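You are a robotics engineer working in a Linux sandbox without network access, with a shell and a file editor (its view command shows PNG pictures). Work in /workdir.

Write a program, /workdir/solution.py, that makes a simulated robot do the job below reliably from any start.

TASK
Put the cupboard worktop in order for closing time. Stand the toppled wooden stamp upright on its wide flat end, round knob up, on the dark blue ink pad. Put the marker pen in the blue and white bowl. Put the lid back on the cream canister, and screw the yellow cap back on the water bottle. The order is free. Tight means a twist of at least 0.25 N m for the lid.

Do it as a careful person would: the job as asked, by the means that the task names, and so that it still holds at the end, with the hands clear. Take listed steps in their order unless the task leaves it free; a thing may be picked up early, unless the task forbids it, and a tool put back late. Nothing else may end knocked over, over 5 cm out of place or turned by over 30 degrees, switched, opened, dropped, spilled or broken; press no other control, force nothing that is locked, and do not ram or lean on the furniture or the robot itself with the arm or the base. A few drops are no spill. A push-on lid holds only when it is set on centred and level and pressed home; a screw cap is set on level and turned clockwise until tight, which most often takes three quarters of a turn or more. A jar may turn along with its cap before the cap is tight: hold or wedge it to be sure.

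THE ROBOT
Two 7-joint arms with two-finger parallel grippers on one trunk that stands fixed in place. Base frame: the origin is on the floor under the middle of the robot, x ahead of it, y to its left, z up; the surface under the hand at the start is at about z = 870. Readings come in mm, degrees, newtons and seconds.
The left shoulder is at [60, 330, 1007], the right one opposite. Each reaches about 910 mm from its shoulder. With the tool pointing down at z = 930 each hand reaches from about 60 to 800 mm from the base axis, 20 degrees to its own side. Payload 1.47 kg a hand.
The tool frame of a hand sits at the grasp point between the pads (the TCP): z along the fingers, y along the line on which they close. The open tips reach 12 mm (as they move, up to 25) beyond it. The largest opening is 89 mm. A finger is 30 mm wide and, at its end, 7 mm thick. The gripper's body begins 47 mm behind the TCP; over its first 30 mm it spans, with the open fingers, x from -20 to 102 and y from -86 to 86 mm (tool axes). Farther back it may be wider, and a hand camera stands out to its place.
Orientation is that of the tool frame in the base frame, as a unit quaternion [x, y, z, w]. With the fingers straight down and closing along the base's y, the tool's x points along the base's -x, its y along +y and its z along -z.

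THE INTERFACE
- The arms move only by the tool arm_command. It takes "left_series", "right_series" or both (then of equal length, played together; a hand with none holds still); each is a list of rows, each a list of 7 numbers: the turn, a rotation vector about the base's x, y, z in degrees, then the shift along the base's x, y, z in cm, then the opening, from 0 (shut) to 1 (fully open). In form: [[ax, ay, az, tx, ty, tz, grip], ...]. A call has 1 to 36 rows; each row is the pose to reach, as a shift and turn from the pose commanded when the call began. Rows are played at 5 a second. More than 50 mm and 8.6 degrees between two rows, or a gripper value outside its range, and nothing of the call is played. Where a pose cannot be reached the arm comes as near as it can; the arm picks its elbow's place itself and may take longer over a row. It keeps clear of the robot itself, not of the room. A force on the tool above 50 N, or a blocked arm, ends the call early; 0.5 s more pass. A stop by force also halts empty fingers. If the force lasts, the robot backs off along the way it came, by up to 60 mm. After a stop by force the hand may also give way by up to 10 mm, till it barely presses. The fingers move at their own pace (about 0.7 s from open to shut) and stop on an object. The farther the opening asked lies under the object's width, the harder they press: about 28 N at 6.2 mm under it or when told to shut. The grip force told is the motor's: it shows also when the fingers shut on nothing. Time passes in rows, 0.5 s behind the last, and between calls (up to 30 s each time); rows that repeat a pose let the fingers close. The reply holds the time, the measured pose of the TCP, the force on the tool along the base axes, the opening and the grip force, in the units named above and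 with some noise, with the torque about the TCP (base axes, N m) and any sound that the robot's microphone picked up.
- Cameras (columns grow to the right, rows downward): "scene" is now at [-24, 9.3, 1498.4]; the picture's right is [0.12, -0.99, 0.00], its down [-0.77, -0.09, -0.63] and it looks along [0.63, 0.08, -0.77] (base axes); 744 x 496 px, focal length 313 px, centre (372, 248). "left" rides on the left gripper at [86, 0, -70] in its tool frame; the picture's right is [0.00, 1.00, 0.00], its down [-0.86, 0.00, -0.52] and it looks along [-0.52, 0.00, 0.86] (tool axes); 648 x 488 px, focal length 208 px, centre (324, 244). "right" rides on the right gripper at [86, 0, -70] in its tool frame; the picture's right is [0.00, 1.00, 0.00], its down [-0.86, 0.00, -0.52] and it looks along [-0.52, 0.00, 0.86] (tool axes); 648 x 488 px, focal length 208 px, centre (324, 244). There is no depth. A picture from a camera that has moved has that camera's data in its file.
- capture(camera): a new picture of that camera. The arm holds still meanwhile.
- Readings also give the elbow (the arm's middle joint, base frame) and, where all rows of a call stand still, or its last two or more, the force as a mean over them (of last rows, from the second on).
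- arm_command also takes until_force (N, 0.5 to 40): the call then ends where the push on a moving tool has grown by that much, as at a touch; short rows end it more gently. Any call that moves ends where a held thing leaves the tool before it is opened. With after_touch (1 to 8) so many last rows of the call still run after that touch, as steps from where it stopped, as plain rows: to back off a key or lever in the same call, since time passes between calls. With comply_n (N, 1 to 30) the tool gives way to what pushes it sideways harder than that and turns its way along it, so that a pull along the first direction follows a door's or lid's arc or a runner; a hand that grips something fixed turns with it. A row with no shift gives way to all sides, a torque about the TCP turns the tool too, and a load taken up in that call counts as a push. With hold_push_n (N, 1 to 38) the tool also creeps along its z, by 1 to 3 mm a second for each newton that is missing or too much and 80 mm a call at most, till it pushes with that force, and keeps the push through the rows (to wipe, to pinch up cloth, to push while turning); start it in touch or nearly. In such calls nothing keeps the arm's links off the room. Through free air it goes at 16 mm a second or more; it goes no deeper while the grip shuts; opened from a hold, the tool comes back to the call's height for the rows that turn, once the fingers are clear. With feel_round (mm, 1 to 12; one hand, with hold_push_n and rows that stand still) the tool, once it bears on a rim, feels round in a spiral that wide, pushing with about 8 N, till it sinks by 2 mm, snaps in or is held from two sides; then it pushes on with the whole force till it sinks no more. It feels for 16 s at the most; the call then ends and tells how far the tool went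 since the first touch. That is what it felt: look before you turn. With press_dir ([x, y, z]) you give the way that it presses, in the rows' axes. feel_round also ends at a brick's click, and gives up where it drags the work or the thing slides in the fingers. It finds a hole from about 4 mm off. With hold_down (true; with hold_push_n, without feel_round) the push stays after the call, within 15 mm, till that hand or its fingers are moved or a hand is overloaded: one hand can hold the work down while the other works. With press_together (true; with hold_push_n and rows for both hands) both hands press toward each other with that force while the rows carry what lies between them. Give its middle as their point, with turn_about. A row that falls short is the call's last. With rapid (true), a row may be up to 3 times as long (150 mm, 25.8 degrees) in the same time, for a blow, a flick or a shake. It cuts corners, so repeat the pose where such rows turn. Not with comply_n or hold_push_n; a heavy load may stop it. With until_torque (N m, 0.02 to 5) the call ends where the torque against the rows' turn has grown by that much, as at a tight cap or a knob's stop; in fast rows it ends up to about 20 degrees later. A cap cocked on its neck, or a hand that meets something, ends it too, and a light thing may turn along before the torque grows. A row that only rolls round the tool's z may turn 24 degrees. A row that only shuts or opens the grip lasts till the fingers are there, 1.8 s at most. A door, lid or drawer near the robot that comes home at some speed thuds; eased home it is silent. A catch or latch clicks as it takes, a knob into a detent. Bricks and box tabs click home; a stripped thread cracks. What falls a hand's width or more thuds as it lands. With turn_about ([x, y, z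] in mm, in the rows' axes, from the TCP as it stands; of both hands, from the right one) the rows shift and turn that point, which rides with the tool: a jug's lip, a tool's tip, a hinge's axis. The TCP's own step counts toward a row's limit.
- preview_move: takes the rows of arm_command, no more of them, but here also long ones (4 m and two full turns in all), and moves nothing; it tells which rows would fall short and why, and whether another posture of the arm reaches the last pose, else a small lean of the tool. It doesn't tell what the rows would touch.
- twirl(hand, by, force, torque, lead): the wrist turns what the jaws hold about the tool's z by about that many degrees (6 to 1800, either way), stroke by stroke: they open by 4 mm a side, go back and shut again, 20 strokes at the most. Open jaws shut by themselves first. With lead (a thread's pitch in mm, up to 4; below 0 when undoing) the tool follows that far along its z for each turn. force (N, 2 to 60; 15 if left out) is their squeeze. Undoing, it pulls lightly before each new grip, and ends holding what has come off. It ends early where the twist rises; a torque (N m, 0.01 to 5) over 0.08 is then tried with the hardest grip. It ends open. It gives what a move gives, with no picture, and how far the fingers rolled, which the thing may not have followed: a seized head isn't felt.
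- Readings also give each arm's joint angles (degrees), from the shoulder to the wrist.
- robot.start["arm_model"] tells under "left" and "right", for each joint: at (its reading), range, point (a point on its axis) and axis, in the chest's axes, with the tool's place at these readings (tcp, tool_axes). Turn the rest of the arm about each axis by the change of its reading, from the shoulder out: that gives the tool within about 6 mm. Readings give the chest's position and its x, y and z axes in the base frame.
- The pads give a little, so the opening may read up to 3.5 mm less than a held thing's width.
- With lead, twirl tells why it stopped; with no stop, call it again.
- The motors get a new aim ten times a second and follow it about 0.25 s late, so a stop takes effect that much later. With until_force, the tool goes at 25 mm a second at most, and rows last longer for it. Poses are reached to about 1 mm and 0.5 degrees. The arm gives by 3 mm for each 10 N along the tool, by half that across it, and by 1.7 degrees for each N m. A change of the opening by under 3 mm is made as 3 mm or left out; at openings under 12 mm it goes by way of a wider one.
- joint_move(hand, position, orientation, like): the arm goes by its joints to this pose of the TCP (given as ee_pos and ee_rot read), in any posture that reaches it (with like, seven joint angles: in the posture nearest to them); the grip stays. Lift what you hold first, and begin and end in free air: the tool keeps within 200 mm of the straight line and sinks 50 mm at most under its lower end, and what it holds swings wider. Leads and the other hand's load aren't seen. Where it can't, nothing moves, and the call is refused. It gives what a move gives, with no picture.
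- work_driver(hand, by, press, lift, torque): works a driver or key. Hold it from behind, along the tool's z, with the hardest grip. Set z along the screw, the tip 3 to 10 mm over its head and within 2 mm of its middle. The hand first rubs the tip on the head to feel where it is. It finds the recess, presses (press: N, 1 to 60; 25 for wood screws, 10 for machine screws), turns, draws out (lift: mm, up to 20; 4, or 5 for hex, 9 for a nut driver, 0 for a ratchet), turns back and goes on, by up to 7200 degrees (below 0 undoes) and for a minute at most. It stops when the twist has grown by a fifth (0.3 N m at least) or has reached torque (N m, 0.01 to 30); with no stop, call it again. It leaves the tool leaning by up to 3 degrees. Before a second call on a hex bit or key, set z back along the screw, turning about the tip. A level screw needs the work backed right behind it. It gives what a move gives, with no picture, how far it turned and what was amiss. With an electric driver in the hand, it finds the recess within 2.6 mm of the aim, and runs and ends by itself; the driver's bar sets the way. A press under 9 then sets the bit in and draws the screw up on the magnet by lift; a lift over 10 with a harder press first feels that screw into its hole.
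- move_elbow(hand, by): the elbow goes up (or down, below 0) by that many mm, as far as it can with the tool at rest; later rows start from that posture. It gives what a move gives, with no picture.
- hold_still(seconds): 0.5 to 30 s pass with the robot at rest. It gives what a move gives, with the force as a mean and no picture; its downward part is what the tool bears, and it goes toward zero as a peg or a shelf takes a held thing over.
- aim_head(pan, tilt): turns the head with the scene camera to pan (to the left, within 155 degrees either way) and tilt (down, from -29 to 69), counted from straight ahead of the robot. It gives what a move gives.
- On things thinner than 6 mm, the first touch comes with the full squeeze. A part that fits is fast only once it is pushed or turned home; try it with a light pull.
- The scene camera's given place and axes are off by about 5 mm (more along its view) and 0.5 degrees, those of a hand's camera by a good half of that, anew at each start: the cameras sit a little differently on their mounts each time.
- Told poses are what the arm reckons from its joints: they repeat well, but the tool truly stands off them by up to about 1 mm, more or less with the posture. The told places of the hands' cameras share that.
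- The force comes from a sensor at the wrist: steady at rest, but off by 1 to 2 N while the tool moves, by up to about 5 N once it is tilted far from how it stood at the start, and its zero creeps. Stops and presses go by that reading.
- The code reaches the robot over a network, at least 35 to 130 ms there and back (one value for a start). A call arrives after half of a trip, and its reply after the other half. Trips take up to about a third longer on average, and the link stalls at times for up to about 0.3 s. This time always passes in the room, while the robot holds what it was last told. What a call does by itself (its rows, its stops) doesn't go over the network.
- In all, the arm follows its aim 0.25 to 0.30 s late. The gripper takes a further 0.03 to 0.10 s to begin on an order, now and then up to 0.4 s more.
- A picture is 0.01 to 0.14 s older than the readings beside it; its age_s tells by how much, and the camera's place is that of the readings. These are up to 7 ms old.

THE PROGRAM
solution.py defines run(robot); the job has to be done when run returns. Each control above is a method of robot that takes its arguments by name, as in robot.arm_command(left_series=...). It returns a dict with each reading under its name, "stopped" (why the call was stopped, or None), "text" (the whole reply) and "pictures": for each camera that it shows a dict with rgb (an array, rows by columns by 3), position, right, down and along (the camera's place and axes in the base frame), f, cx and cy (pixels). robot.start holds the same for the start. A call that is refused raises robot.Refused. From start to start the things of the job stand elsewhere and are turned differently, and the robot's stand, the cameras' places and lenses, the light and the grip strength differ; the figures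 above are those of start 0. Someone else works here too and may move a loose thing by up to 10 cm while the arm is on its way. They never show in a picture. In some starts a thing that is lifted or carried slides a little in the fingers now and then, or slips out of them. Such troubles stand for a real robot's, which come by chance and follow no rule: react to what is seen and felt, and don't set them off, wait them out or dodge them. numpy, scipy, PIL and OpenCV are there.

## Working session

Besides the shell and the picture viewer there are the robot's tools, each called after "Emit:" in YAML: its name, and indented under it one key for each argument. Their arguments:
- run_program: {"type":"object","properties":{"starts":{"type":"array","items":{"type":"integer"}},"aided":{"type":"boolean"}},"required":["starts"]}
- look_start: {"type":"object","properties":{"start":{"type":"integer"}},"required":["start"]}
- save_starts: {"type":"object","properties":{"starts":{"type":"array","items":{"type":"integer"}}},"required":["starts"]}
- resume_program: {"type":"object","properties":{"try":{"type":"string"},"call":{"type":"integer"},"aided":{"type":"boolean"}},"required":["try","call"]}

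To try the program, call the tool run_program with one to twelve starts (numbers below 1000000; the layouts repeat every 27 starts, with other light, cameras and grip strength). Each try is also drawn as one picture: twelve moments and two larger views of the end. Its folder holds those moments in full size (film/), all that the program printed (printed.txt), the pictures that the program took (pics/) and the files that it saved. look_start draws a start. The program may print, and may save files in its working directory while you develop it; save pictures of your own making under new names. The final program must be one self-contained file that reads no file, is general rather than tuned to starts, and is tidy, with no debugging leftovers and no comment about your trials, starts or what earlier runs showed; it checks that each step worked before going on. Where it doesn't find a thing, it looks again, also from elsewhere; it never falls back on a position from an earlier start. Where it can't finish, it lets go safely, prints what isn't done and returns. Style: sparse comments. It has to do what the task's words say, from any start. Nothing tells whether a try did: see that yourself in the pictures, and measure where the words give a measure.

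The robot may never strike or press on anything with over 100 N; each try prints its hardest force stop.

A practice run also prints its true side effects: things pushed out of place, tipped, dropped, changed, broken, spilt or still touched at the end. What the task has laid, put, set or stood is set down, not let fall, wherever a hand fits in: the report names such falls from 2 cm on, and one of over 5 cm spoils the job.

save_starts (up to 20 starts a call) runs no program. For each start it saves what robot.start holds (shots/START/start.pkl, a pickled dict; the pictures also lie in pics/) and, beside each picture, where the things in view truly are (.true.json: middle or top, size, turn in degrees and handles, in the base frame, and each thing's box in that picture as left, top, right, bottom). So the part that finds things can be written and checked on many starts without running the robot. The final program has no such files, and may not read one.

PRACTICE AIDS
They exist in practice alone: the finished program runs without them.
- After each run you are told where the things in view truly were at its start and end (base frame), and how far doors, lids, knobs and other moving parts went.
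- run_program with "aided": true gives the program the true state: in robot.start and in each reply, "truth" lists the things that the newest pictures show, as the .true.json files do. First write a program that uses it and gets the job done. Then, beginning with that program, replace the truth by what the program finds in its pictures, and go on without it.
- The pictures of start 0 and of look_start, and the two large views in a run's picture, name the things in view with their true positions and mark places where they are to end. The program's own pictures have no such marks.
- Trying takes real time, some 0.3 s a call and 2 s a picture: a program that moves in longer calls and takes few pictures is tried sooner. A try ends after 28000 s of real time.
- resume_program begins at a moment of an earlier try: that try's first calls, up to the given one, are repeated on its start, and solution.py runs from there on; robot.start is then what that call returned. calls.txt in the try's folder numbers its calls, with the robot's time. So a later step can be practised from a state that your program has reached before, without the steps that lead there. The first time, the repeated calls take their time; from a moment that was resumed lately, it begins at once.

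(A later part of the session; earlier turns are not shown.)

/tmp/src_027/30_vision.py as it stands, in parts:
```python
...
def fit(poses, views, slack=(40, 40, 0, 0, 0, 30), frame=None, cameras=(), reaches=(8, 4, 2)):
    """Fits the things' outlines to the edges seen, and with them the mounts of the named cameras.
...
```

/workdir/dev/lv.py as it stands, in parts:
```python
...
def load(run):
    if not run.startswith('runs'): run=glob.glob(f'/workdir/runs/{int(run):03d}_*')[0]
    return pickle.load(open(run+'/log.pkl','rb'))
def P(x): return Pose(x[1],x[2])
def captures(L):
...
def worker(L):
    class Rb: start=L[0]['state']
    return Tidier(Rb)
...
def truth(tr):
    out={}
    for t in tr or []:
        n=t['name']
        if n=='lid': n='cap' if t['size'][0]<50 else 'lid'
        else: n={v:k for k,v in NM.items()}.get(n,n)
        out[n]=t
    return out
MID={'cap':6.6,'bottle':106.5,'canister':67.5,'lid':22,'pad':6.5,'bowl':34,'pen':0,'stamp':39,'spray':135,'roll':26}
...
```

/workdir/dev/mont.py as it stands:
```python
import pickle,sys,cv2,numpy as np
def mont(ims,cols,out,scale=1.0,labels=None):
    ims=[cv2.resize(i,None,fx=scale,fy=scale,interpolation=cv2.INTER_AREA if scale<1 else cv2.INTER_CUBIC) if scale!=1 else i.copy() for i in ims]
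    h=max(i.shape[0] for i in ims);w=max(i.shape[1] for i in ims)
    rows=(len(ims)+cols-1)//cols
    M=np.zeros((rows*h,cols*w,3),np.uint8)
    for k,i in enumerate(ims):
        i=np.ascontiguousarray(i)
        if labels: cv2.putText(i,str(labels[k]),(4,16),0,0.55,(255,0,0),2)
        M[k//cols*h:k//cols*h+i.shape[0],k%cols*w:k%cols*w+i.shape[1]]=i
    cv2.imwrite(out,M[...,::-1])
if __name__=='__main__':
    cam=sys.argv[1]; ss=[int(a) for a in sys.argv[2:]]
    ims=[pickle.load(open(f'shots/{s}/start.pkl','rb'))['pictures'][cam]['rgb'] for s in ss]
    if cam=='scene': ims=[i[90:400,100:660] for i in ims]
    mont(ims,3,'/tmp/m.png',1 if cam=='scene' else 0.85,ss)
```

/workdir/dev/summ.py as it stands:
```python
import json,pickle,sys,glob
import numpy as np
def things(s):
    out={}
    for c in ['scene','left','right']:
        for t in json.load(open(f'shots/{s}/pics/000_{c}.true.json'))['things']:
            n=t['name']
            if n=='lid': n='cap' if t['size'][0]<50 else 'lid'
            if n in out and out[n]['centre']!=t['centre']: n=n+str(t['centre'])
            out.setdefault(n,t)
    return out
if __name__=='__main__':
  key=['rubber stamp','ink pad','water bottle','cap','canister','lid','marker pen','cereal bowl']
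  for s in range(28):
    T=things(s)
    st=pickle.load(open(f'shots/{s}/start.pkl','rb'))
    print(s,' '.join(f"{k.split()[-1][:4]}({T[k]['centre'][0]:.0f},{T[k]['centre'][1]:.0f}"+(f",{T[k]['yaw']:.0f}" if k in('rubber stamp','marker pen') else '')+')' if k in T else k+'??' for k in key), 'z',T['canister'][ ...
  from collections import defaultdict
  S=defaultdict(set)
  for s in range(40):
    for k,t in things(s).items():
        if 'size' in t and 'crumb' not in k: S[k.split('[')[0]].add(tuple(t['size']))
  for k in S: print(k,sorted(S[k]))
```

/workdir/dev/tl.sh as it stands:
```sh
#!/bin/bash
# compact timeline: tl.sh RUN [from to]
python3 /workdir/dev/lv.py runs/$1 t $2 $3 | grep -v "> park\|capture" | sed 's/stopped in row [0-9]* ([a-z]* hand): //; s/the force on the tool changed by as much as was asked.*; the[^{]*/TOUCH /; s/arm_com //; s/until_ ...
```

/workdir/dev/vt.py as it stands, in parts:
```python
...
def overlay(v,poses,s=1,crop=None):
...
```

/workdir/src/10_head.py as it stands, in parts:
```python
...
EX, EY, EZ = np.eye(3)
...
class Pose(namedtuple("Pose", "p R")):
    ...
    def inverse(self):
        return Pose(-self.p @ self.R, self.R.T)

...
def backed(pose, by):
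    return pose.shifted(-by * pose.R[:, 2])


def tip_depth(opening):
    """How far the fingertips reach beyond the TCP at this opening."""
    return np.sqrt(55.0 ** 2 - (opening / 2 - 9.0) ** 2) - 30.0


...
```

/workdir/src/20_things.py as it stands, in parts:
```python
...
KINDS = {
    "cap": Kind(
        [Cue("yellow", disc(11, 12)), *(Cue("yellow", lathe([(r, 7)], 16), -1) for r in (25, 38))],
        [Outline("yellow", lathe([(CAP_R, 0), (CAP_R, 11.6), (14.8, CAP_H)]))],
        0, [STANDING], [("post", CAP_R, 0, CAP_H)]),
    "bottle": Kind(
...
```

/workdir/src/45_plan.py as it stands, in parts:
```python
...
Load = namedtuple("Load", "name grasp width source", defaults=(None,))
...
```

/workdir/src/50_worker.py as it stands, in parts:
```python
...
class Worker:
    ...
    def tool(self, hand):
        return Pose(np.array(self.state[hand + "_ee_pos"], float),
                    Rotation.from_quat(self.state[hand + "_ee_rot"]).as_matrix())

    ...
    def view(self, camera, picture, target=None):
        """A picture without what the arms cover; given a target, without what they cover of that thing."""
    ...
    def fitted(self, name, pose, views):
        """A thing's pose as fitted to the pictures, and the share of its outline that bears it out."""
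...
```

View /tmp/m.png

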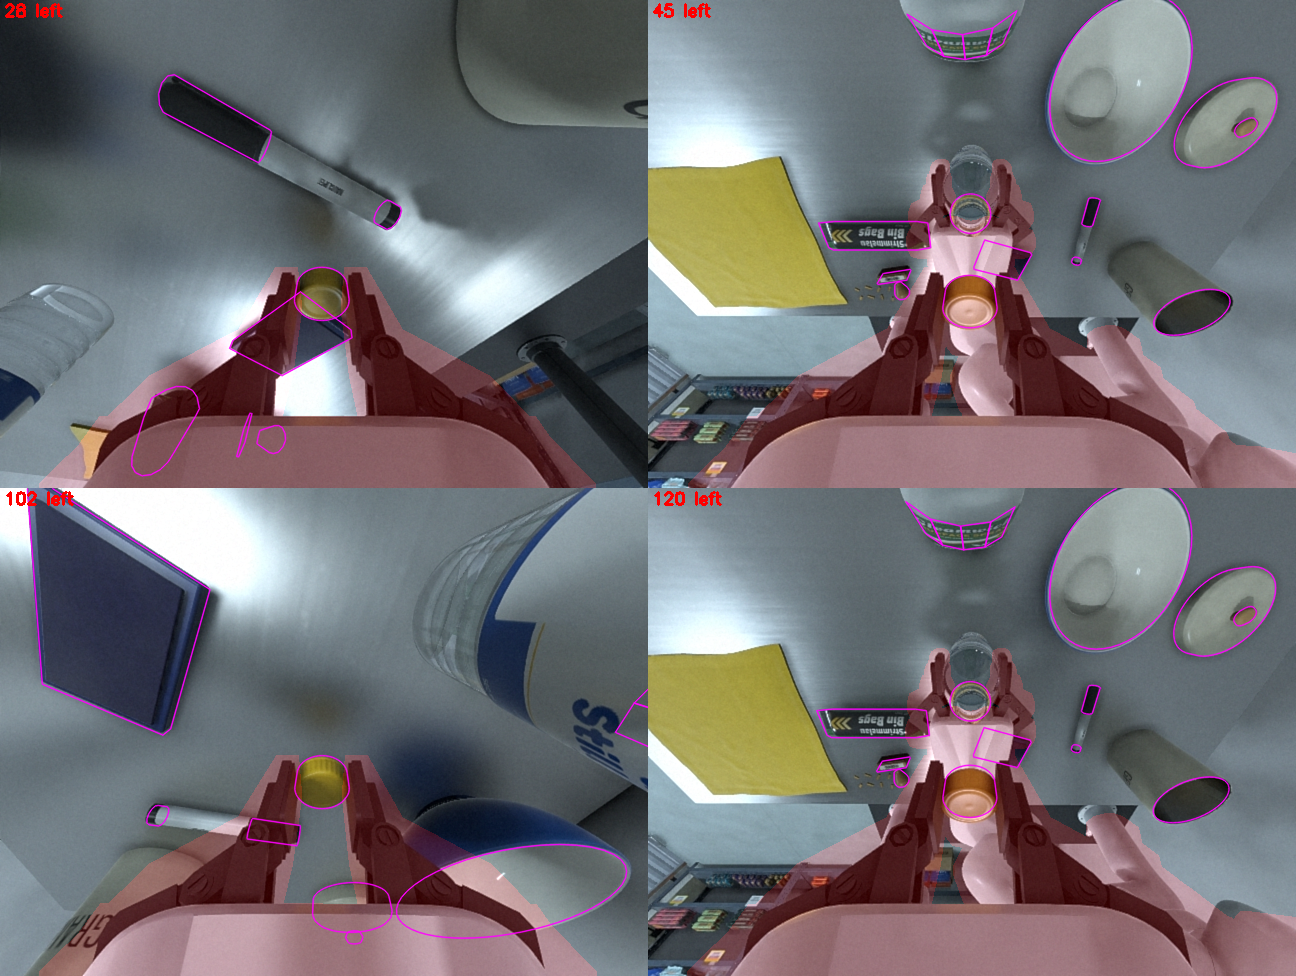

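```bash
cd /workdir && cat dev/vt.py | head -60; ls runs/*/log.pkl | wc -l; ls -d runs/0[2-3]* | sed 's/_.*//' | uniq -c
```

```text
import sys,pickle,time,glob
sys.path.insert(0,'/workdir/dev')
from summ import things
from mont import mont
for f in sorted(glob.glob('/workdir/src/[1-6]*.py')): exec(compile(open(f).read(),f,'exec'))
np.set_printoptions(precision=1,suppress=True,linewidth=170)
NM={'cap':'cap','bottle':'water bottle','canister':'canister','lid':'lid','pad':'ink pad','bowl':'cereal bowl','pen':'marker pen','stamp':'rubber stamp','spray':'spray bottle','roll':'roll of bin bags'}
CEN={'stamp':[0,0,39]}
def mkview(cam,pic,read,mount=None):
    parts=[]
    if cam!='scene':
        tool=Pose(np.array(read[cam+'_ee_pos']),Rotation.from_quat(read[cam+'_ee_rot']).as_matrix())
        parts=[tool(p) for p in gripper_parts(read[cam+'_opening'])]
    v=View(cam,pic,np.zeros(6) if mount is None else mount).hiding(parts); v.rgb=pic['rgb']; return v
def overlay(v,poses,s=1,crop=None):
    im=v.rgb.copy(); im[v.free<.5,0]=np.minimum(255,im[v.free<.5,0].astype(int)+50)
    im=cv2.resize(im,None,fx=s,fy=s,interpolation=cv2.INTER_CUBIC)
    for n,p in poses.items():
        if p is None: continue
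        for pts in [o.points for o in KINDS[n].outlines] or [KINDS[n].cues[0].points]:
            uv=v.pixels(p(pts))
            if np.isfinite(uv).all(): cv2.polylines(im,[cv2.convexHull(((uv*s-.5)*16).astype(np.int32))],True,(255,0,255),1,cv2.LINE_AA,4)
    if crop is not None:
        c=(v.pixels(crop[0])*s).astype(int); r=crop[1]*s; im=np.pad(im,((r,r),(r,r),(0,0)))[c[1]:c[1]+2*r,c[0]:c[0]+2*r]
    return im
if __name__=='__main__':
    names=sys.argv[1].split(',') if sys.argv[1]!='all' else list(NM)
    ss=[int(a) for a in sys.argv[2:]] or range(40); res={n:[] for n in names}; tt={n:0 for n in names}; ims=[]
    for s in ss:
        st=pickle.load(open(f'/workdir/shots/{s}/start.pkl','rb')); T=things(s)
        V=[mkview(c,p,st) for c,p in st['pictures'].items()]; P={}
        for n in names:
            t0=time.time(); p=(search(n,V,(190,880,-520,460),TOP,Room({}))+[None])[0]; tt[n]+=time.time()-t0; P[n]=p
            if p is None: print(s,n,'none'); continue
            sc=score(n,p,V)[0]; q=0
            if KINDS[n].outlines: pp,q=fit({n:p},V); p=pp[n]; q=q[n]; P[n]=p
            if NM[n] in T:
                e=apart(p(CEN.get(n,[0,0,0])),T[NM[n]]['centre']); ye=wrap(bearing(p.R[:,0])-T[NM[n]]['yaw']) if KINDS[n].symmetry else 0
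                ye=(ye+90)%180-90
                if e>12 or abs(ye)>12: print(s,n,'err',round(e),round(ye),p.p,T[NM[n]]['centre'],round(sc,2),support(KINDS[n].cues,p.p[None],p.R[None],V).T*100)
                res[n].append([e,abs(ye),sc*100,q*100])
            else: res[n].append([0,0,sc*100,q*100]); print(s,n,'(no truth)',p.p,round(sc,2)) if sc<.4 else 0
        ims+=[overlay(v,P) for v in V]
    for n in names: r=np.array(res[n]); print(n.ljust(9),'t %.2f'%(tt[n]/len(ss)),'err,yaw,score,q: min',r.min(0),'med',np.median(r,0),'max',r.max(0))
    mont(ims[:6],3,'/tmp/m.png',0.85)
110
      8 runs/020
      8 runs/021
      1 runs/022
      1 runs/023
      3 runs/024
      3 runs/025
     12 runs/026
     12 runs/027
      4 runs/028
      1 runs/029
      1 runs/030
      1 runs/031
     12 runs/032
     12 runs/033
     12 runs/034
     12 runs/035
      1 runs/036
      1 runs/037
      6 runs/038
```

```bash
cd /workdir && cat > dev/slides.py <<'E'
from lv import *
import sys
names=sys.argv[1].split(',')
for f in sorted(glob.glob('/workdir/runs/*/log.pkl')):
    run=f.split('/')[-2]
    if int(run[:3])<int(sys.argv[2]): continue
    try: L=pickle.load(open(f,'rb'))
    except Exception as ex: continue
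    n=0;T={};last=None
    for i,e in enumerate(L):
        if e['kind']=='call':
            n+=1; s=e['state']
            if e['pics']: T=truth(e['reply'].get('truth')); pn=n
        elif e['kind']=='out' and e['fn']=='measure_load' and e['args'][0] in e['loads']:
            h=e['args'][0]; l=e['loads'][h]
            if l[1] not in names or l[1] not in T: continue
            g=P(l[2]); tool=Pose(np.array(s[h+'_ee_pos']),Rotation.from_quat(s[h+'_ee_rot']).as_matrix())
            tr=tool.inverse()(np.array(T[l[1]]['centre'])); me=g(EZ*MID[l[1]])
            bad=L[i-1]['kind']=='trouble'
            if np.abs(tr-me).max()>1.8 or bad or (l[1]=='cap' and np.abs(tr-[0,0,20.5]).max()>2.2):
                print(run,pn,l[1],'true',np.round(tr,1),'meas',np.round(me,1),'tilt',T[l[1]].get('tilt'),'TROUBLE' if bad else '')
E
cd dev && python3 slides.py cap 0
```

```text
Traceback (most recent call last):
  File "/workdir/dev/slides.py", line 11, in <module>
    if e['kind']=='call':
       ~^^^^^^^^
KeyError: 'kind'
```

```bash
cd /workdir/dev && sed -i "s/    n=0;T={};last=None/    if not isinstance(L,list) or not isinstance(L[0],dict) or 'kind' not in L[0]: continue\n    n=0;T={};last=None/" slides.py && python3 slides.py cap 14; echo; python3 slides.py lid 14
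```

```text
015_start0 46 cap true [ 0.9  0.2 17.6] meas [-0.8 -0.5 19.8] tilt 0 
015_start3 52 cap true [-0.7 -0.5 20.5] meas [-1.7  0.1 22.4] tilt 0 
015_start3 57 cap true [-1.2 -1.  20.5] meas [-2.7 -1.4 23.4] tilt 0 
015_start8 39 cap true [ 0.5  0.3 20.7] meas [-2.3  0.8 23.4] tilt 0 
015_start8 44 cap true [-0.4  0.9 20.9] meas [-2.5 -0.1 23.8] tilt 0 
019_start2 41 cap true [-0.8  0.5 20.4] meas [ 1.1  0.3 19.3] tilt 0 
019_start3 39 cap true [ 0.3  0.1 20.5] meas [-0.9 -0.1 22.5] tilt 0 
019_start8 39 cap true [ 0.7 -0.1 20.7] meas [-1.7  0.1 23.7] tilt 0 
019_start8 44 cap true [ 0.1  0.9 21. ] meas [-2.1 -0.2 24. ] tilt 0 
020_start11 81 cap true [ 0.6 -0.4 19.9] meas [-1.4  0.9 23.2] tilt 0 
020_start11 86 cap true [ 0.3 -0.4 20.8] meas [-1.6  0.1 23.2] tilt 0 
020_start11 252 cap true [ 1.2 -0.2 20.9] meas [-1.3  0.6 23.3] tilt 0 
020_start11 257 cap true [ 0.4 -0.4 20.4] meas [-1.3 -0.1 23.6] tilt 0 
020_start11 308 cap true [ 0.7 -0.1 20.9] meas [-1.   0.9 23.6] tilt 0 
020_start11 313 cap true [ 1.1 -0.4 19.6] meas [-1.1  0.2 23. ] tilt 1 
020_start11 392 cap true [ 1.  -0.3 20.8] meas [-1.4  1.2 23. ] tilt 0 
020_start11 397 cap true [ 0.7 -0.1 20.2] meas [-1.2 -0.3 23. ] tilt 0 
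020_start13 42 cap true [ 0.8 -0.4 21.1] meas [-1.2  0.4 23.7] tilt 0 
020_start13 47 cap true [ 0.8  0.  21.1] meas [-1.3  0.  23.7] tilt 0 
020_start13 120 cap true [ 0.8 -0.1 20.2] meas [-1.6  0.9 23.2] tilt 0 
020_start13 125 cap true [ 0.4 -0.2 20.1] meas [-1.6  0.3 23.4] tilt 0 
020_start26 39 cap true [-1.  -0.9 20.1] meas [-1.5 -0.1 22.8] tilt 0 
020_start26 44 cap true [-0.3  0.2 20.6] meas [-1.2  0.  22.7] tilt 0 
020_start8 39 cap true [ 0.4 -0.2 20.4] meas [-1.8  0.7 23.3] tilt 0 
020_start8 44 cap true [ 0.4  1.  20.5] meas [-2.2 -0.1 23.9] tilt 0 
025_start1 169 cap true [-0.6 -0.  21.4] meas [-2.4  0.5 20.3] tilt 0 
025_start1 197 cap true [ 0.   0.3 20.2] meas [-2.1 -0.3 19.4] tilt 0 
026_start16 39 cap true [ 1.2 -0.5 20.5] meas [-1.3 -0.4 20.2] tilt 0 
026_start20 45 cap true [-0.1  0.  17.2] meas [-1.6  0.  19.7] tilt 1 
031_start110 141 cap true [-1.4 -0.5 18.3] meas [-2.3 -0.2 20.6] tilt 0 
032_start41 45 cap true [-0.8  0.2 16.8] meas [-1.7 -0.1 18.8] tilt 0 
038_start88 45 cap true [ 0.2 -0.6 13.8] meas [-4.4  0.3 18.9] tilt 0 
038_start88 120 cap true [-1.  -0.6 10. ] meas [-5.7  0.2 19. ] tilt 1 

021_start13 78 lid true [ 2.   0.3 31.5] meas [ 0.1  0.4 31.5] tilt 0 
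021_start13 124 lid true [ 1.4  0.8 31. ] meas [-0.7 -0.1 31.7] tilt 0 
021_start13 225 lid true [ 1.7  0.1 30.7] meas [-0.1  0.1 30.8] tilt 0 
028_start107 70 lid true [-1.   0.6 31.3] meas [ 2.5  0.8 27.8] tilt 0 
028_start107 75 lid true [-1.   0.1 30.4] meas [ 4.2  1.4 24. ] tilt 3 
033_start59 73 lid true [ 2.5 -0.1 30.5] meas [ 0.4 -0.1 30.7] tilt 0 
033_start59 78 lid true [ 2.8 -0.  30.7] meas [ 0.8  0.4 30.7] tilt 1 
038_start79 175 lid true [ 0.2 -2.  34. ] meas [ 0.1 -0.5 31.4] tilt 9 TROUBLE
```

```bash
cd /workdir/dev && cat > /tmp/z.py <<'E'
import sys; sys.path.insert(0,'/workdir/dev')
from lv import *
cases=[('038_start88',28),('038_start88',45),('038_start88',120),('032_start41',45),('026_start20',45),('031_start110',141)]
ims=[];tags=[]
for run,k in cases:
    L=load('runs/'+run) if False else pickle.load(open(f'/workdir/runs/{run}/log.pkl','rb'))
    for n,e,nxt in captures(L):
        if n!=k: continue
        w=worker(L); w.state.update(e['state']); w.mounts=nxt['mounts']; w.at={a:P(b) for a,b in nxt['at'].items()}; w.sightings={'left':1,'right':1}
        cam,pic=next(iter(e['pics'].items())); pic={**pic,'rgb':cv2.imdecode(pic['rgb'],1)}
        v=w.view(cam,pic,'bottle'); v.rgb=pic['rgb']
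        pose=w.tool(cam)@P(nxt['loads'][cam][2])
        ims.append(overlay(v,{'cap':pose},4,(pose(EZ*6),50))); tags.append(f'{run} {k}')
        v.rgb=(np.dstack([v.layers['yellow']]*3)*255).astype(np.uint8)
        ims.append(overlay(v,{'cap':pose},4,(pose(EZ*6),50))); tags.append('')
mont(ims,4,'/tmp/m.png',0.8,tags)
E
python3 /tmp/z.py
```

```text
(no output)
```

View /tmp/m.png

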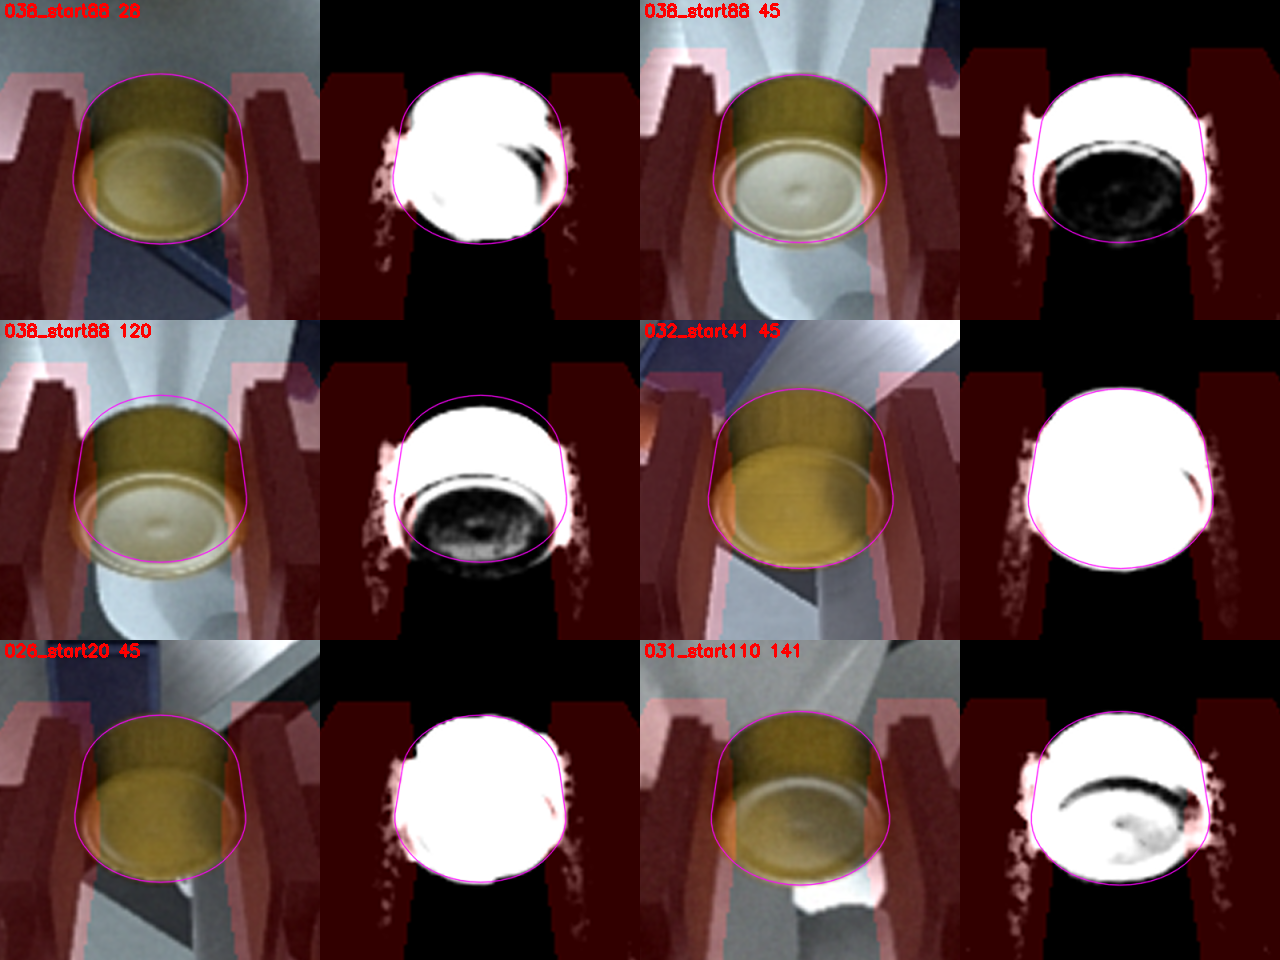

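```bash
cd /workdir/dev && cat > slides2.py <<'E'
from lv import *
for f in sorted(glob.glob('/workdir/runs/*/log.pkl')):
    run=f.split('/')[-2]
    if int(run[:3])<14: continue
    try: L=pickle.load(open(f,'rb'))
    except Exception as ex: continue
    if not isinstance(L,list) or not isinstance(L[0],dict) or 'kind' not in L[0]: continue
    n=0;T={};last={}
    for i,e in enumerate(L):
        if e['kind']=='call':
            n+=1; s=e['state']
            if e['pics']: T=truth(e['reply'].get('truth')); pn=n
        elif e['kind']=='out' and e['fn']=='close_on' and e['args'][0] in e['loads'] and e['loads'][e['args'][0]][1] in T:
            h=e['args'][0]; tool=Pose(np.array(s[h+'_ee_pos']),Rotation.from_quat(s[h+'_ee_rot']).as_matrix())
            last[h]=tool.inverse()(np.array(T[e['loads'][h][1]]['centre']))
        elif e['kind']=='out' and e['fn']=='measure_load' and e['args'][0] in e['loads']:
            h=e['args'][0]; l=e['loads'][h]
            if l[1] not in T or h not in last: continue
            g=P(l[2]); tool=Pose(np.array(s[h+'_ee_pos']),Rotation.from_quat(s[h+'_ee_rot']).as_matrix())
            tr=tool.inverse()(np.array(T[l[1]]['centre'])); me=g(EZ*MID[l[1]])
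            if np.abs(tr-last[h]).max()>2.7:
                print(run,pn,l[1],'slide',np.round(tr-last[h],1),'meas err',np.round(me-tr,1),'down in tool',np.round(-tool.R[2],2),'tilt',T[l[1]].get('tilt'))
            last[h]=tr
E
python3 slides2.py
```

```text
015_start0 46 cap slide [ 1.   0.4 -2.7] meas err [-1.7 -0.7  2.2] down in tool [ 0. -0.  1.] tilt 0
015_start3 193 pen slide [ 3.8 -0.5 -1. ] meas err [ 0.8  0.6 -0.9] down in tool [0.3 0.1 0.9] tilt 38
019_start8 133 stamp slide [-30.6   4.6  10.4] meas err [ 29.8  -3.4 -10.3] down in tool [0.3 0.2 0.9] tilt 89
020_start13 245 stamp slide [0.2 1.7 5.3] meas err [ 14.8   2.5 -21.1] down in tool [-0.8  0.1  0.7] tilt 16
021_start11 214 stamp slide [-0.2 -0.5  3.3] meas err [ 2.  -0.8 -1.8] down in tool [0.7 0.  0.7] tilt 3
021_start12 107 pen slide [ 2.8 -0.8  8.8] meas err [-2.7  1.4 -8.6] down in tool [ 0.3 -0.   1. ] tilt 17
023_start12 26 stamp slide [ 0.4  1.6 -5.5] meas err [ 0.2 -1.1 -2.6] down in tool [-0. -0.  1.] tilt 89
026_start20 45 cap slide [ 0.1 -0.3 -3.1] meas err [-1.5  0.   2.5] down in tool [-0. -0.  1.] tilt 1
028_start101 180 stamp slide [-0.2 -0.1  4. ] meas err [ 3.2 -0.3 -5.5] down in tool [-0.8 -0.   0.6] tilt 7
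032_start41 45 cap slide [-0.8  0.7 -3.4] meas err [-0.9 -0.3  2. ] down in tool [0. 0. 1.] tilt 0
032_start41 112 pen slide [ 3.2  0.6 -1.2] meas err [0.  1.3 0.7] down in tool [-0.1  0.3  0.9] tilt 30
032_start42 109 pen slide [-5.9 -0.2  1.5] meas err [ 2.2  1.5 -1.4] down in tool [-0.5 -0.   0.9] tilt 30
032_start42 140 stamp slide [-3.5  0.6  0.2] meas err [ 2.1 -0.1 -1.5] down in tool [-1.  -0.   0.2] tilt 1
033_start56 112 pen slide [ 2.9 -1.9 -0.4] meas err [-1.3 -0.1  1.1] down in tool [-0.5  0.   0.9] tilt 30
033_start56 138 stamp slide [-0.2 -2.3  3.9] meas err [-0.4  0.3 -4. ] down in tool [-1.  -0.   0.2] tilt 1
033_start62 101 pen slide [ 0.3 -3.5 -0.5] meas err [ 1.2 -0.5  0.4] down in tool [ 0. -0.  1.] tilt 3
034_start68 133 stamp slide [-0.3  0.1  2.8] meas err [ 2.1  0.2 -4.2] down in tool [-0.9  0.   0.3] tilt 8
034_start72 75 lid slide [-0.6 -0.2  3. ] meas err [ 1.6  1.  -0.4] down in tool [0. 0. 1.] tilt 1
038_start88 45 cap slide [ 0.1 -0.3 -7.3] meas err [-4.6  0.9  5.1] down in tool [-0. -0.  1.] tilt 0
038_start88 120 cap slide [ -1.2  -0.9 -10.4] meas err [-4.7  0.9  9. ] down in tool [ 0. -0.  1.] tilt 1
038_start88 461 stamp slide [-3.6 -0.8  2.3] meas err [ 3.1 -0.1 -2.8] down in tool [-0.9 -0.   0.4] tilt 2
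```

```bash
cd /workdir && for r in runs/02[6-9]_* runs/03[0-8]_*; do grep -H "Trouble\|Not done\|laid out" $r/printed.txt | grep -v FAKE | sed 's/runs\///; s/\/printed.txt//'; done; cat /tmp/e.py | head -50
```

```text
026_start19:Trouble: the bottle is not where it was.
026_start19:Trouble: the fingers did not get round the stamp.
026_start25:Trouble: the cap slipped out of the fingers.
026_start5:Trouble: the pen slipped out of the fingers.
026_start5:Trouble: the stamp slipped out of the fingers.
026_start5:Trouble: no free way to the pad.
027_start101:Trouble: the lid does not sit in the fingers as it should.
027_start101:Trouble: the bowl is not where it was.
027_start107:Trouble: the bowl is not where it was.
027_start107:The stamp is laid out in a clear place first.
027_start107:Trouble: the stamp is not where it was.
027_start107:The stamp is laid out in a clear place first.
027_start107:Trouble: the stamp is not where it was.
027_start107:The stamp is laid out in a clear place first.
027_start107:Trouble: the stamp is not where it was.
027_start107:Trouble: the fingers did not get round the stamp.
027_start107:The stamp is laid out in a clear place first.
027_start107:Trouble: the stamp is not where it was.
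027_start107:Not done: the stamp is not standing on the pad.
027_start108:Trouble: the pen does not sit in the fingers as it should.
027_start110:Trouble: the cap did not screw down tight.
027_start110:Trouble: the cap slipped out of the fingers.
027_start110:Trouble: the cap does not go over the neck.
027_start110:Trouble: the cap does not go over the neck.
027_start110:Trouble: the cap does not go over the neck.
027_start110:Trouble: the cap slipped out of the fingers.
028_start101:Trouble: the bowl is not where it was.
028_start107:Trouble: the fingers did not get round the pen.
028_start107:Trouble: the bowl is not where it was.
028_start107:The stamp is laid out in a clear place first.
028_start107:Trouble: the stamp is not where it was.
028_start107:The stamp is laid out in a clear place first.
028_start107:Trouble: no free way to the stamp.
028_start107:The stamp is laid out in a clear place first.
028_start107:Trouble: no free way to the stamp.
028_start107:The stamp is laid out in a clear place first.
028_start107:Trouble: the stamp is not where it was.
028_start107:The stamp is laid out in a clear place first.
028_start107:Trouble: the stamp is not where it was.
028_start107:Not done: the stamp is not standing on the pad.
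028_start108:Trouble: the fingers did not get round the pen.
028_start108:Trouble: the pen is not where it was.
031_start110:Trouble: the cap is upside down.
032_start42:Trouble: the pad is not where it was.
032_start42:Trouble: the stamp slipped out of the fingers.
032_start42:Trouble: the stamp is not where it was.
032_start42:Trouble: the stamp is not where it was.
032_start42:Trouble: the stamp is not where it was.
032_start42:The stamp is laid out in a clear place first.
032_start42:Trouble: neither hand can bring the stamp to its place.
032_start42:Not done: the stamp is not standing on the pad.
032_start43:Trouble: the stamp slipped out of the fingers.
032_start44:Trouble: the left hand fell short of its goal.
032_start50:Trouble: the fingers did not get round the pen.
033_start54:Trouble: the fingers did not get round the stamp.
033_start60:Trouble: the stamp slipped out of the fingers.
033_start61:Trouble: the fingers did not get round the stamp.
034_start65:Trouble: the pen is not where it was.
034_start66:Trouble: the stamp slipped out of the fingers.
034_start66:Trouble: the stamp slipped out of the fingers.
034_start69:Trouble: the fingers did not get round the pen.
034_start75:Trouble: the fingers did not get round the stamp.
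035_start201:Trouble: the cap slipped out of the fingers.
035_start201:Trouble: the fingers did not get round the cap.
035_start201:Trouble: the right hand was stopped: stopped in row 3 (right hand): the arm was blocked (forearm on something outside); the commanded pose is now the measured one.
035_start201:Trouble: the fingers did not get round the bottle.
035_start201:Trouble: the fingers did not get round the cap.
035_start201:Not done: the cap is not tight on the bottle.
035_start205:Trouble: the stamp slipped out of the fingers.
035_start205:Trouble: the stamp slipped out of the fingers.
035_start206:Trouble: the fingers did not get round the pen.
035_start209:Trouble: the stamp slipped out of the fingers.
035_start211:Trouble: no free way to the stamp.
038_start79:Trouble: the cap slipped out of the fingers.
038_start79:Trouble: the lid does not sit in the fingers as it should.
038_start79:Trouble: the pen slipped out of the fingers.
038_start79:Trouble: the pen slipped out of the fingers.
038_start79:Trouble: the pen slipped out of the fingers.
038_start88:Trouble: the cap did not screw down tight.
038_start88:Trouble: the cap slipped out of the fingers.
038_start88:Trouble: the right hand was stopped: stopped in row 5 (right hand): the held thing left the tool; the commanded pose is now the measured one.
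038_start88:Trouble: the stamp slipped out of the fingers.
038_start88:Not done: the cap is not tight on the bottle.
import sys; sys.path.insert(0,'/workdir/dev')
from lv import *
for run in sorted(glob.glob('runs/0*_start*')):
    try: L=load(run)
    except Exception: continue
    if not isinstance(L[0],dict) or 'kind' not in L[0]: continue
    calls=[]; T={}
    for i,e in enumerate(L):
        if e['kind']=='call': calls.append(e)
        if e['kind']=='trouble' and 'slipped' in e['text'] and L[i-1]['kind']=='call':
            c=calls[-1]; h='left' if 'left_series' in c['args'] else 'right'; name=e['text'].split()[1]
            p=np.array(c['state'][h+'_ee_pos']); p0=np.array(calls[-2]['state'][h+'_ee_pos'])
            land=None
            for x in L[i:]:
                if x['kind']=='call' and name in truth(x['reply'].get('truth')): land=truth(x['reply']['truth'])[name]['centre']; break
            print(run[5:],name,'from',p0.round(),'at',p.round(),'h',round(p[2]-870),'land',land,'off',None if land is None else round(apart(p,land)),(c['reply'].get('stopped') or '')[:60])
```

```bash
cd /workdir && dev/tl.sh 038_start79 160 185 | cut -c1-200; python3 dev/lv.py runs/038_start79 p 170 175
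```

```text
160 t 315.9 r [419.8 -420.0 1269.5] F[0.2 -0.4 -0.4] op88.8   
   > lid_canister
   > take lid
   > approach right lid
161 t 324.0 [cpu 6] r [462.3 -248.5 1269.7] F[-0.1 -0.2 0.0] op46.0   
164 t 328.0 r [619.1 -216.8 987.5] F[-0.1 -0.2 -0.3] op46.0   
      located lid [ 618.9 -215.6  892. ] err [-0.1  1.4  0. ]
   > close_on right lid 20.5
166 t 329.2 r [619.1 -215.7 987.8] F[-0.1 -0.2 -0.3] op46.0   
167 t 333.5 r [619.0 -215.6 922.7] F[-0.2 -0.2 0.0] op46.0 uf=4  
168 t 334.9 r [619.0 -215.5 923.1] F[-0.1 0.0 0.3] op20.8   
169 t 336.6 r [619.2 -215.3 958.5] F[-0.2 -0.1 -0.8] op20.8   
      load [ 0.  -0.8 53.4] [-165.6   68.5    0.2] lid [ 619.4 -215.4  927.1] err [-0.6  0.6  0.1] lean 0.0 0
   > approach right canister
171 t 339.3 r [618.4 -214.7 1100.7] F[-0.1 -0.3 -0.8] op20.4   
172 t 344.4 r [484.4 -449.6 1100.0] F[0.0 -0.2 -1.0] op20.4   
      TROUBLE measure_load the lid does not sit in the fingers as it should
      load [ 0.  -0.8 53.4] [-165.6   68.5    0.2] lid [ 484.3 -449.4 1068.6] err [1.3 0.6 2.6] lean 0.1 9
      TROUBLE approach the lid does not sit in the fingers as it should
      TROUBLE lid_canister the lid does not sit in the fingers as it should
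   > recover
176 t 347.4 r [484.4 -449.0 1140.1] F[0.1 -0.3 -0.9] op20.4 uf=12  
   > put_down right
177 t 350.8 r [599.5 -219.0 1140.5] F[-0.1 -0.2 -1.0] op19.9   
180 t 353.5 r [618.6 -215.5 978.4] F[-0.1 -0.2 -0.8] op19.9   
181 t 356.3 r [619.5 -215.3 937.8] F[-0.2 0.0 0.3] op19.9 uf=5 TOUCH 
182 t 357.6 r [619.5 -215.3 937.9] F[-0.1 -0.3 -0.1] op37.6   
183 t 359.8 r [618.5 -214.7 998.4] F[-0.1 -0.1 -0.4] op37.6   
   > take_stock
184 t 362.5 r [461.2 -246.5 1269.7] F[0.2 -0.2 -0.3] op37.6   
185 t 367.2 r [419.4 -420.1 1269.8] F[0.3 -0.6 -0.2] op88.8   
```

```bash
cd /workdir/dev && cat > ml.py <<'E'
from lv import *
cases=[]
for f in sorted(glob.glob('/workdir/runs/*/log.pkl')):
    run=f.split('/')[-2]
    if int(run[:3])<26: continue
    L=pickle.load(open(f,'rb'))
    n=0; w=None
    for i,e in enumerate(L):
        if e['kind']=='call':
            n+=1
            if e['pics']: ce=e; pn=n
        elif e['kind']=='out' and e['fn']=='measure_load' and e['args'][0] in e['loads'] and 'loads' in ce:
            h=e['args'][0]; l=ce['loads'].get(h); T=truth(ce['reply'].get('truth'))
            if not l or l[1]!='cap' or 'cap' not in T: continue
            w=worker(L); w.state.update(ce['state']); w.mounts=ce['mounts']; w.at={a:P(b) for a,b in ce['at'].items()}; w.sightings={'left':1,'right':1}
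            cam,pic=next(iter(ce['pics'].items())); pic={**pic,'rgb':cv2.imdecode(pic['rgb'],1)}
            v=w.view(cam,pic,'bottle' if 'bottle' in w.at else None)
            v.layers={'yellow':v.layers['yellow']}
            cases.append((run,pn,v,w.tool(h),Load(l[1],P(l[2]),l[3]),w.tool(h).inverse()(np.array(T['cap']['centre']))))
print(len(cases))
def measure(v,tool,load,sx,sz,passes):
    pads = backed(tool, 10 - tip_depth(load.width))
    for give, least in passes:
        poses, quality = fit({'cap': tool @ load.grasp}, [v], (sx*give,1,sz*give,0,0,0), pads, reaches=(3 * give, 4, 3, 1.5))
        if quality['cap']>least: return (tool.inverse()@poses['cap'])(EZ*6.6),give,quality['cap']
    return np.full(3,np.nan),0,quality['cap']
for sx,sz,passes in [(1,.7,((1,.4),(4,.25))),(.5,1.5,((1,.4),(4,.25))),(.4,2,((1,.4),(4,.25))),(.5,1.5,((1,.55),(4,.25)))]:
    E=[]
    print('==',sx,sz,passes)
    for run,pn,v,tool,load,tr in cases:
        m,g,q=measure(v,tool,load,sx,sz,passes); E.append(m-tr)
        if not np.abs(m-tr).max()<2.2 or abs(tr[2]-20.5)>2.2: print('  ',run,pn,'true',tr,'err',m-tr,g,round(q,2))
    E=np.array(E); print('  rms',np.sqrt(np.nanmean(E**2,0)).round(2),'mean',np.nanmean(E,0))
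E
python3 ml.py
```

```text
135
== 1 0.7 ((1, 0.4), (4, 0.25))
   026_start16 39 true [ 1.2 -0.5 20.5] err [-2.5  0.  -0.3] 4 0.47
   026_start20 45 true [-0.1  0.  17.2] err [-1.5  0.   2.5] 4 0.93
   031_start110 141 true [-1.4 -0.5 18.3] err [-0.9  0.3  2.3] 4 0.94
   032_start41 45 true [-0.8  0.2 16.8] err [-0.9 -0.3  2. ] 4 0.97
   038_start88 45 true [ 0.2 -0.6 13.8] err [-4.6  0.9  5.1] 4 0.52
   038_start88 120 true [-1.  -0.6 10. ] err [-4.7  0.9  9. ] 4 0.29
  rms [0.9 0.5 1.1] mean [0.  0.  0.4]
== 0.5 1.5 ((1, 0.4), (4, 0.25))
   026_start16 39 true [ 1.2 -0.5 20.5] err [-0.6  0.   4.6] 4 0.41
   026_start20 45 true [-0.1  0.  17.2] err [0.2 0.  0.6] 4 0.93
   032_start41 45 true [-0.8  0.2 16.8] err [ 0.8 -0.4  0.2] 4 0.94
   032_start43 39 true [-0.3  0.4 20.2] err [0.4 0.1 4.9] 4 0.29
   038_start88 45 true [ 0.2 -0.6 13.8] err [-0.8  0.9  0.5] 4 0.5
   038_start88 120 true [-1.  -0.6 10. ] err [nan nan nan] 0 0.0
  rms [0.7 0.5 1. ] mean [0.1 0.  0.6]
== 0.4 2 ((1, 0.4), (4, 0.25))
   026_start16 39 true [ 1.2 -0.5 20.5] err [-0.8  0.1  4.8] 4 0.39
   026_start20 45 true [-0.1  0.  17.2] err [0.5 0.  0.2] 4 0.93
   032_start41 45 true [-0.8  0.2 16.8] err [ 1.2 -0.2  0.6] 1 0.58
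   032_start43 39 true [-0.3  0.4 20.2] err [ 0.2 -0.   5.6] 4 0.28
   038_start88 45 true [ 0.2 -0.6 13.8] err [-0.3  0.9 -0.2] 4 0.48
   038_start88 120 true [-1.  -0.6 10. ] err [nan nan nan] 0 0.06
  rms [0.8 0.5 1.1] mean [0.  0.  0.6]
== 0.5 1.5 ((1, 0.55), (4, 0.25))
   026_start16 39 true [ 1.2 -0.5 20.5] err [-0.6  0.   4.6] 4 0.41
   026_start18 39 true [ 0.2 -0.  20.6] err [-1.1  0.1  2.8] 4 0.72
   026_start20 45 true [-0.1  0.  17.2] err [0.2 0.  0.6] 4 0.93
   032_start41 45 true [-0.8  0.2 16.8] err [ 0.8 -0.4  0.2] 4 0.94
   032_start43 39 true [-0.3  0.4 20.2] err [0.4 0.1 4.9] 4 0.29
   033_start52 44 true [ 0.9 -0.3 19.9] err [-0.7  0.   2.3] 4 0.55
   038_start88 45 true [ 0.2 -0.6 13.8] err [-0.8  0.9  0.5] 4 0.5
   038_start88 120 true [-1.  -0.6 10. ] err [nan nan nan] 0 0.0
  rms [0.7 0.5 1.1] mean [0.  0.  0.7]
```

```bash
cd /workdir/dev && sed -i "s/^cases=.*/cases=[('026_start16',39),('032_start43',39),('026_start18',39),('033_start52',44)]/" /tmp/z.py && python3 /tmp/z.py
```

```text
(no output)
```

View /tmp/m.png

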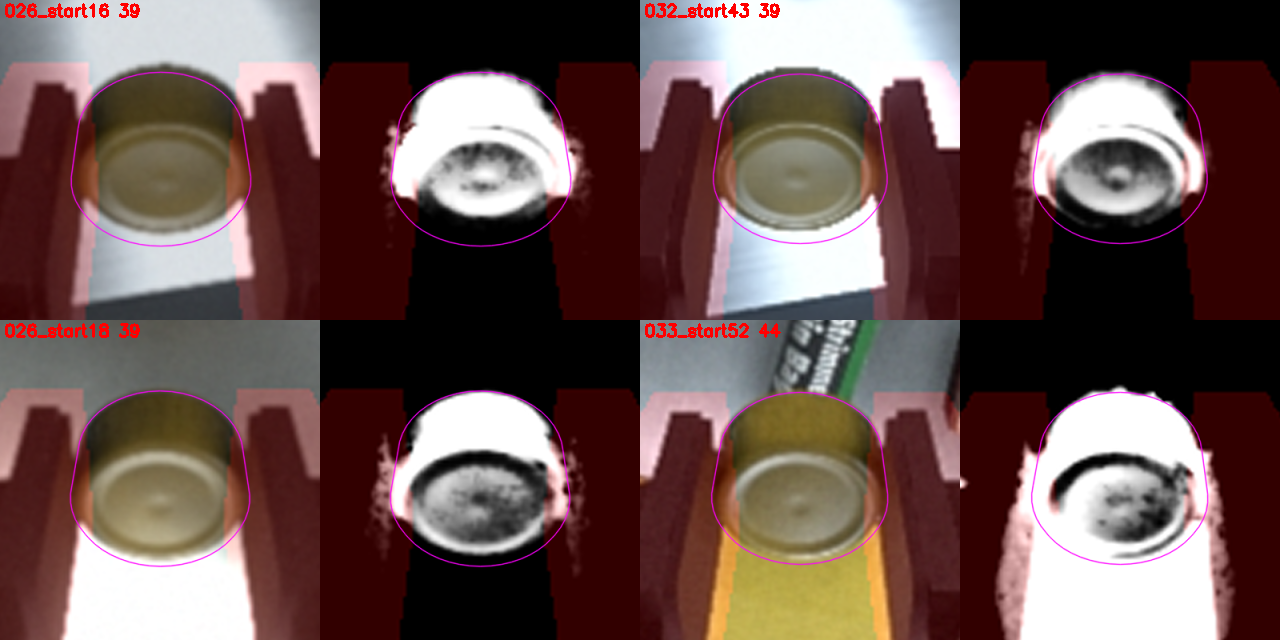

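```bash
cd /workdir/dev && python3 - <<'E'
s=open('ml.py').read()
s=s.replace("v.layers={'yellow':v.layers['yellow']}","v.layers={k:v.layers[k] for k in ('yellow','gold')}; v.layers['mix']=(v.layers['yellow']+v.layers['gold'])/2")
s=s.replace("for sx,sz,passes in [(1,.7,((1,.4),(4,.25))),(.5,1.5,((1,.4),(4,.25))),(.4,2,((1,.4),(4,.25))),(.5,1.5,((1,.55),(4,.25)))]:\n    E=[]",
"O=KINDS['cap'].outlines[0]\nfor col,sx,sz,passes in [('gold',1,.7,((1,.4),(4,.25))),('gold',.5,1.5,((1,.4),(4,.25))),('mix',.5,1.5,((1,.4),(4,.25))),('gold',.5,1.5,((1,.3),(4,.3)))]:\n    E=[]; KINDS['cap'].outlines[0]=O._replace(colour=col)")
s=s.replace("print('==',","print('==',col,")
open('ml.py','w').write(s)
E
python3 ml.py
```

```text
135
== gold 1 0.7 ((1, 0.4), (4, 0.25))
   026_start20 45 true [-0.1  0.  17.2] err [-1.4  0.1  2.3] 4 0.9
   032_start41 45 true [-0.8  0.2 16.8] err [-0.6 -0.3  1.8] 4 0.91
   038_start88 45 true [ 0.2 -0.6 13.8] err [-4.3  0.9  5.2] 4 0.52
   038_start88 120 true [-1.  -0.6 10. ] err [-4.8  0.9  9. ] 4 0.35
  rms [0.9 0.5 1.1] mean [0.1 0.1 0.4]
== gold 0.5 1.5 ((1, 0.4), (4, 0.25))
   026_start20 45 true [-0.1  0.  17.2] err [0.5 0.  0.4] 4 0.9
   032_start41 45 true [-0.8  0.2 16.8] err [ 1.1 -0.4 -0. ] 4 0.91
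   038_start88 45 true [ 0.2 -0.6 13.8] err [-0.9  0.9  1. ] 4 0.57
   038_start88 120 true [-1.  -0.6 10. ] err [-0.2  0.9  5.6] 4 0.35
  rms [0.7 0.5 0.9] mean [0.1 0.1 0.5]
== mix 0.5 1.5 ((1, 0.4), (4, 0.25))
   026_start20 45 true [-0.1  0.  17.2] err [0.4 0.  0.4] 4 0.93
   032_start41 45 true [-0.8  0.2 16.8] err [ 1.  -0.4  0.1] 4 0.94
   038_start88 45 true [ 0.2 -0.6 13.8] err [-0.8  0.9  0.7] 4 0.5
   038_start88 120 true [-1.  -0.6 10. ] err [0.  0.9 5.8] 4 0.35
  rms [0.7 0.5 1. ] mean [0.  0.1 0.5]
== gold 0.5 1.5 ((1, 0.3), (4, 0.3))
   026_start20 45 true [-0.1  0.  17.2] err [0.5 0.  0.4] 4 0.9
   032_start41 45 true [-0.8  0.2 16.8] err [ 1.1 -0.4 -0. ] 4 0.91
   038_start88 45 true [ 0.2 -0.6 13.8] err [-0.9  0.9  1. ] 4 0.57
   038_start88 120 true [-1.  -0.6 10. ] err [-0.2  0.9  5.6] 4 0.35
  rms [0.8 0.5 0.9] mean [0.1 0.1 0.5]
```

```bash
cd /workdir/dev && cat > ml2.py <<'E'
from lv import *
O=KINDS['cap'].outlines[0]
R={c:[] for c in('yellow','gold','mix')}; N={c:[] for c in R}
for f in sorted(glob.glob('/workdir/runs/*/log.pkl')):
    run=f.split('/')[-2]
    if int(run[:3])<26: continue
    L=pickle.load(open(f,'rb'))
    n=0
    for i,e in enumerate(L):
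        if e['kind']=='call':
            n+=1
            if e['pics']: ce=e; pn=n
        elif e['kind']=='out' and ((e['fn']=='locate' and e['args'][0]=='cap') or e['fn']=='cap_is_over_neck') and 'loads' in ce:
            T=truth(ce['reply'].get('truth'))
            if 'cap' not in T: continue
            w=worker(L); w.state.update(ce['state']); w.mounts=ce['mounts']; w.at={a:P(b) for a,b in ce['at'].items()}; w.sightings={'left':1,'right':1}
            cam,pic=next(iter(ce['pics'].items())); pic={**pic,'rgb':cv2.imdecode(pic['rgb'],1)}
            v=w.view(cam,pic,'cap' if 'cap' in w.at else None); v.layers['mix']=(v.layers['yellow']+v.layers['gold'])/2
            for c in R:
                KINDS['cap'].outlines[0]=O._replace(colour=c)
                if e['fn']=='locate':
                    p,q=w.fitted('cap',w.at['cap'],[v]); er=p(EZ*6.6)-T['cap']['centre']; R[c].append([*er,q])
                    if np.abs(er).max()>1.6 or q<.4: print(run,pn,c,er,round(q,2))
                else:
                    p,q=fit({'cap':w.tool(cam)@P(ce['loads'][cam][2])},[v],(0.5,0.5,6,0,0,0),reaches=(8,4,3,2)); er=p['cap'](EZ*6.6)-T['cap']['centre']; N[c].append([*er,q['cap']])
                    if np.abs(er).max()>2 or q['cap']<.3: print('neck',run,pn,c,er,round(q['cap'],2))
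for D in (R,N):
  for c in D: r=np.array(D[c]); print(c,len(r),'rms',(np.sqrt((r[:,:3]**2).mean(0))*10),'q min,med',r[:,3].min().round(2),np.median(r[:,3]).round(2))
E
python3 ml2.py
```

```text
028_start107 34 yellow [-2.2 -0.1  0.6] 0.98
028_start107 34 gold [-2.2 -0.3  0.6] 0.95
028_start107 34 mix [-2.2 -0.2  0.6] 0.98
neck 031_start110 144 yellow [-0.6  1.  -3.1] 0.0
neck 031_start110 144 gold [-0.6  1.  -3.1] 0.0
neck 031_start110 144 mix [-0.6  1.  -3.1] 0.0
neck 031_start110 147 yellow [-0.6  1.6 -2.6] 0.0
neck 031_start110 147 gold [-0.6  1.6 -2.6] 0.0
neck 031_start110 147 mix [-0.6  1.6 -2.6] 0.0
neck 032_start41 51 yellow [ 0.4  1.2 -2.3] 0.97
neck 032_start41 51 gold [ 0.4  1.2 -2.2] 0.94
neck 032_start41 51 mix [ 0.4  1.2 -2.3] 0.97
neck 032_start44 89 yellow [0.8 0.  0. ] 0.0
neck 032_start44 89 gold [0.8 0.  0. ] 0.0
neck 032_start44 89 mix [0.8 0.  0. ] 0.0
neck 032_start53 51 yellow [-0.2 -0.8 -0.2] 0.0
neck 032_start53 51 gold [-0.2 -0.8 -0.2] 0.0
neck 032_start53 51 mix [-0.2 -0.8 -0.2] 0.0
033_start57 34 yellow [-0.   2.4  0.6] 0.98
033_start57 34 gold [-0.1  2.6  0.6] 0.98
033_start57 34 mix [-0.1  2.5  0.6] 0.98
neck 033_start58 53 yellow [-0.2  1.2 -0.1] 0.0
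neck 033_start58 53 gold [-0.2  1.2 -0.1] 0.0
neck 033_start58 53 mix [-0.2  1.2 -0.1] 0.0
neck 034_start71 48 yellow [-0.1  0.8 -0. ] 0.0
neck 034_start71 48 gold [-0.1  0.8 -0. ] 0.0
neck 034_start71 48 mix [-0.1  0.8 -0. ] 0.0
neck 038_start88 123 yellow [-5.8 -0.3 -8.6] 0.0
neck 038_start88 123 gold [-5.8 -0.3 -8.6] 0.0
neck 038_start88 123 mix [-5.8 -0.3 -8.6] 0.0
yellow 70 rms [6.2 6.9 6. ] q min,med 0.49 0.98
gold 70 rms [6.3 7.4 6. ] q min,med 0.63 0.98
mix 70 rms [6.2 7.1 6. ] q min,med 0.63 0.98
yellow 53 rms [ 9.4  7.1 15.2] q min,med 0.0 0.81
gold 53 rms [ 9.4  7.1 15. ] q min,med 0.0 0.83
mix 53 rms [ 9.4  7.1 15.1] q min,med 0.0 0.82
```

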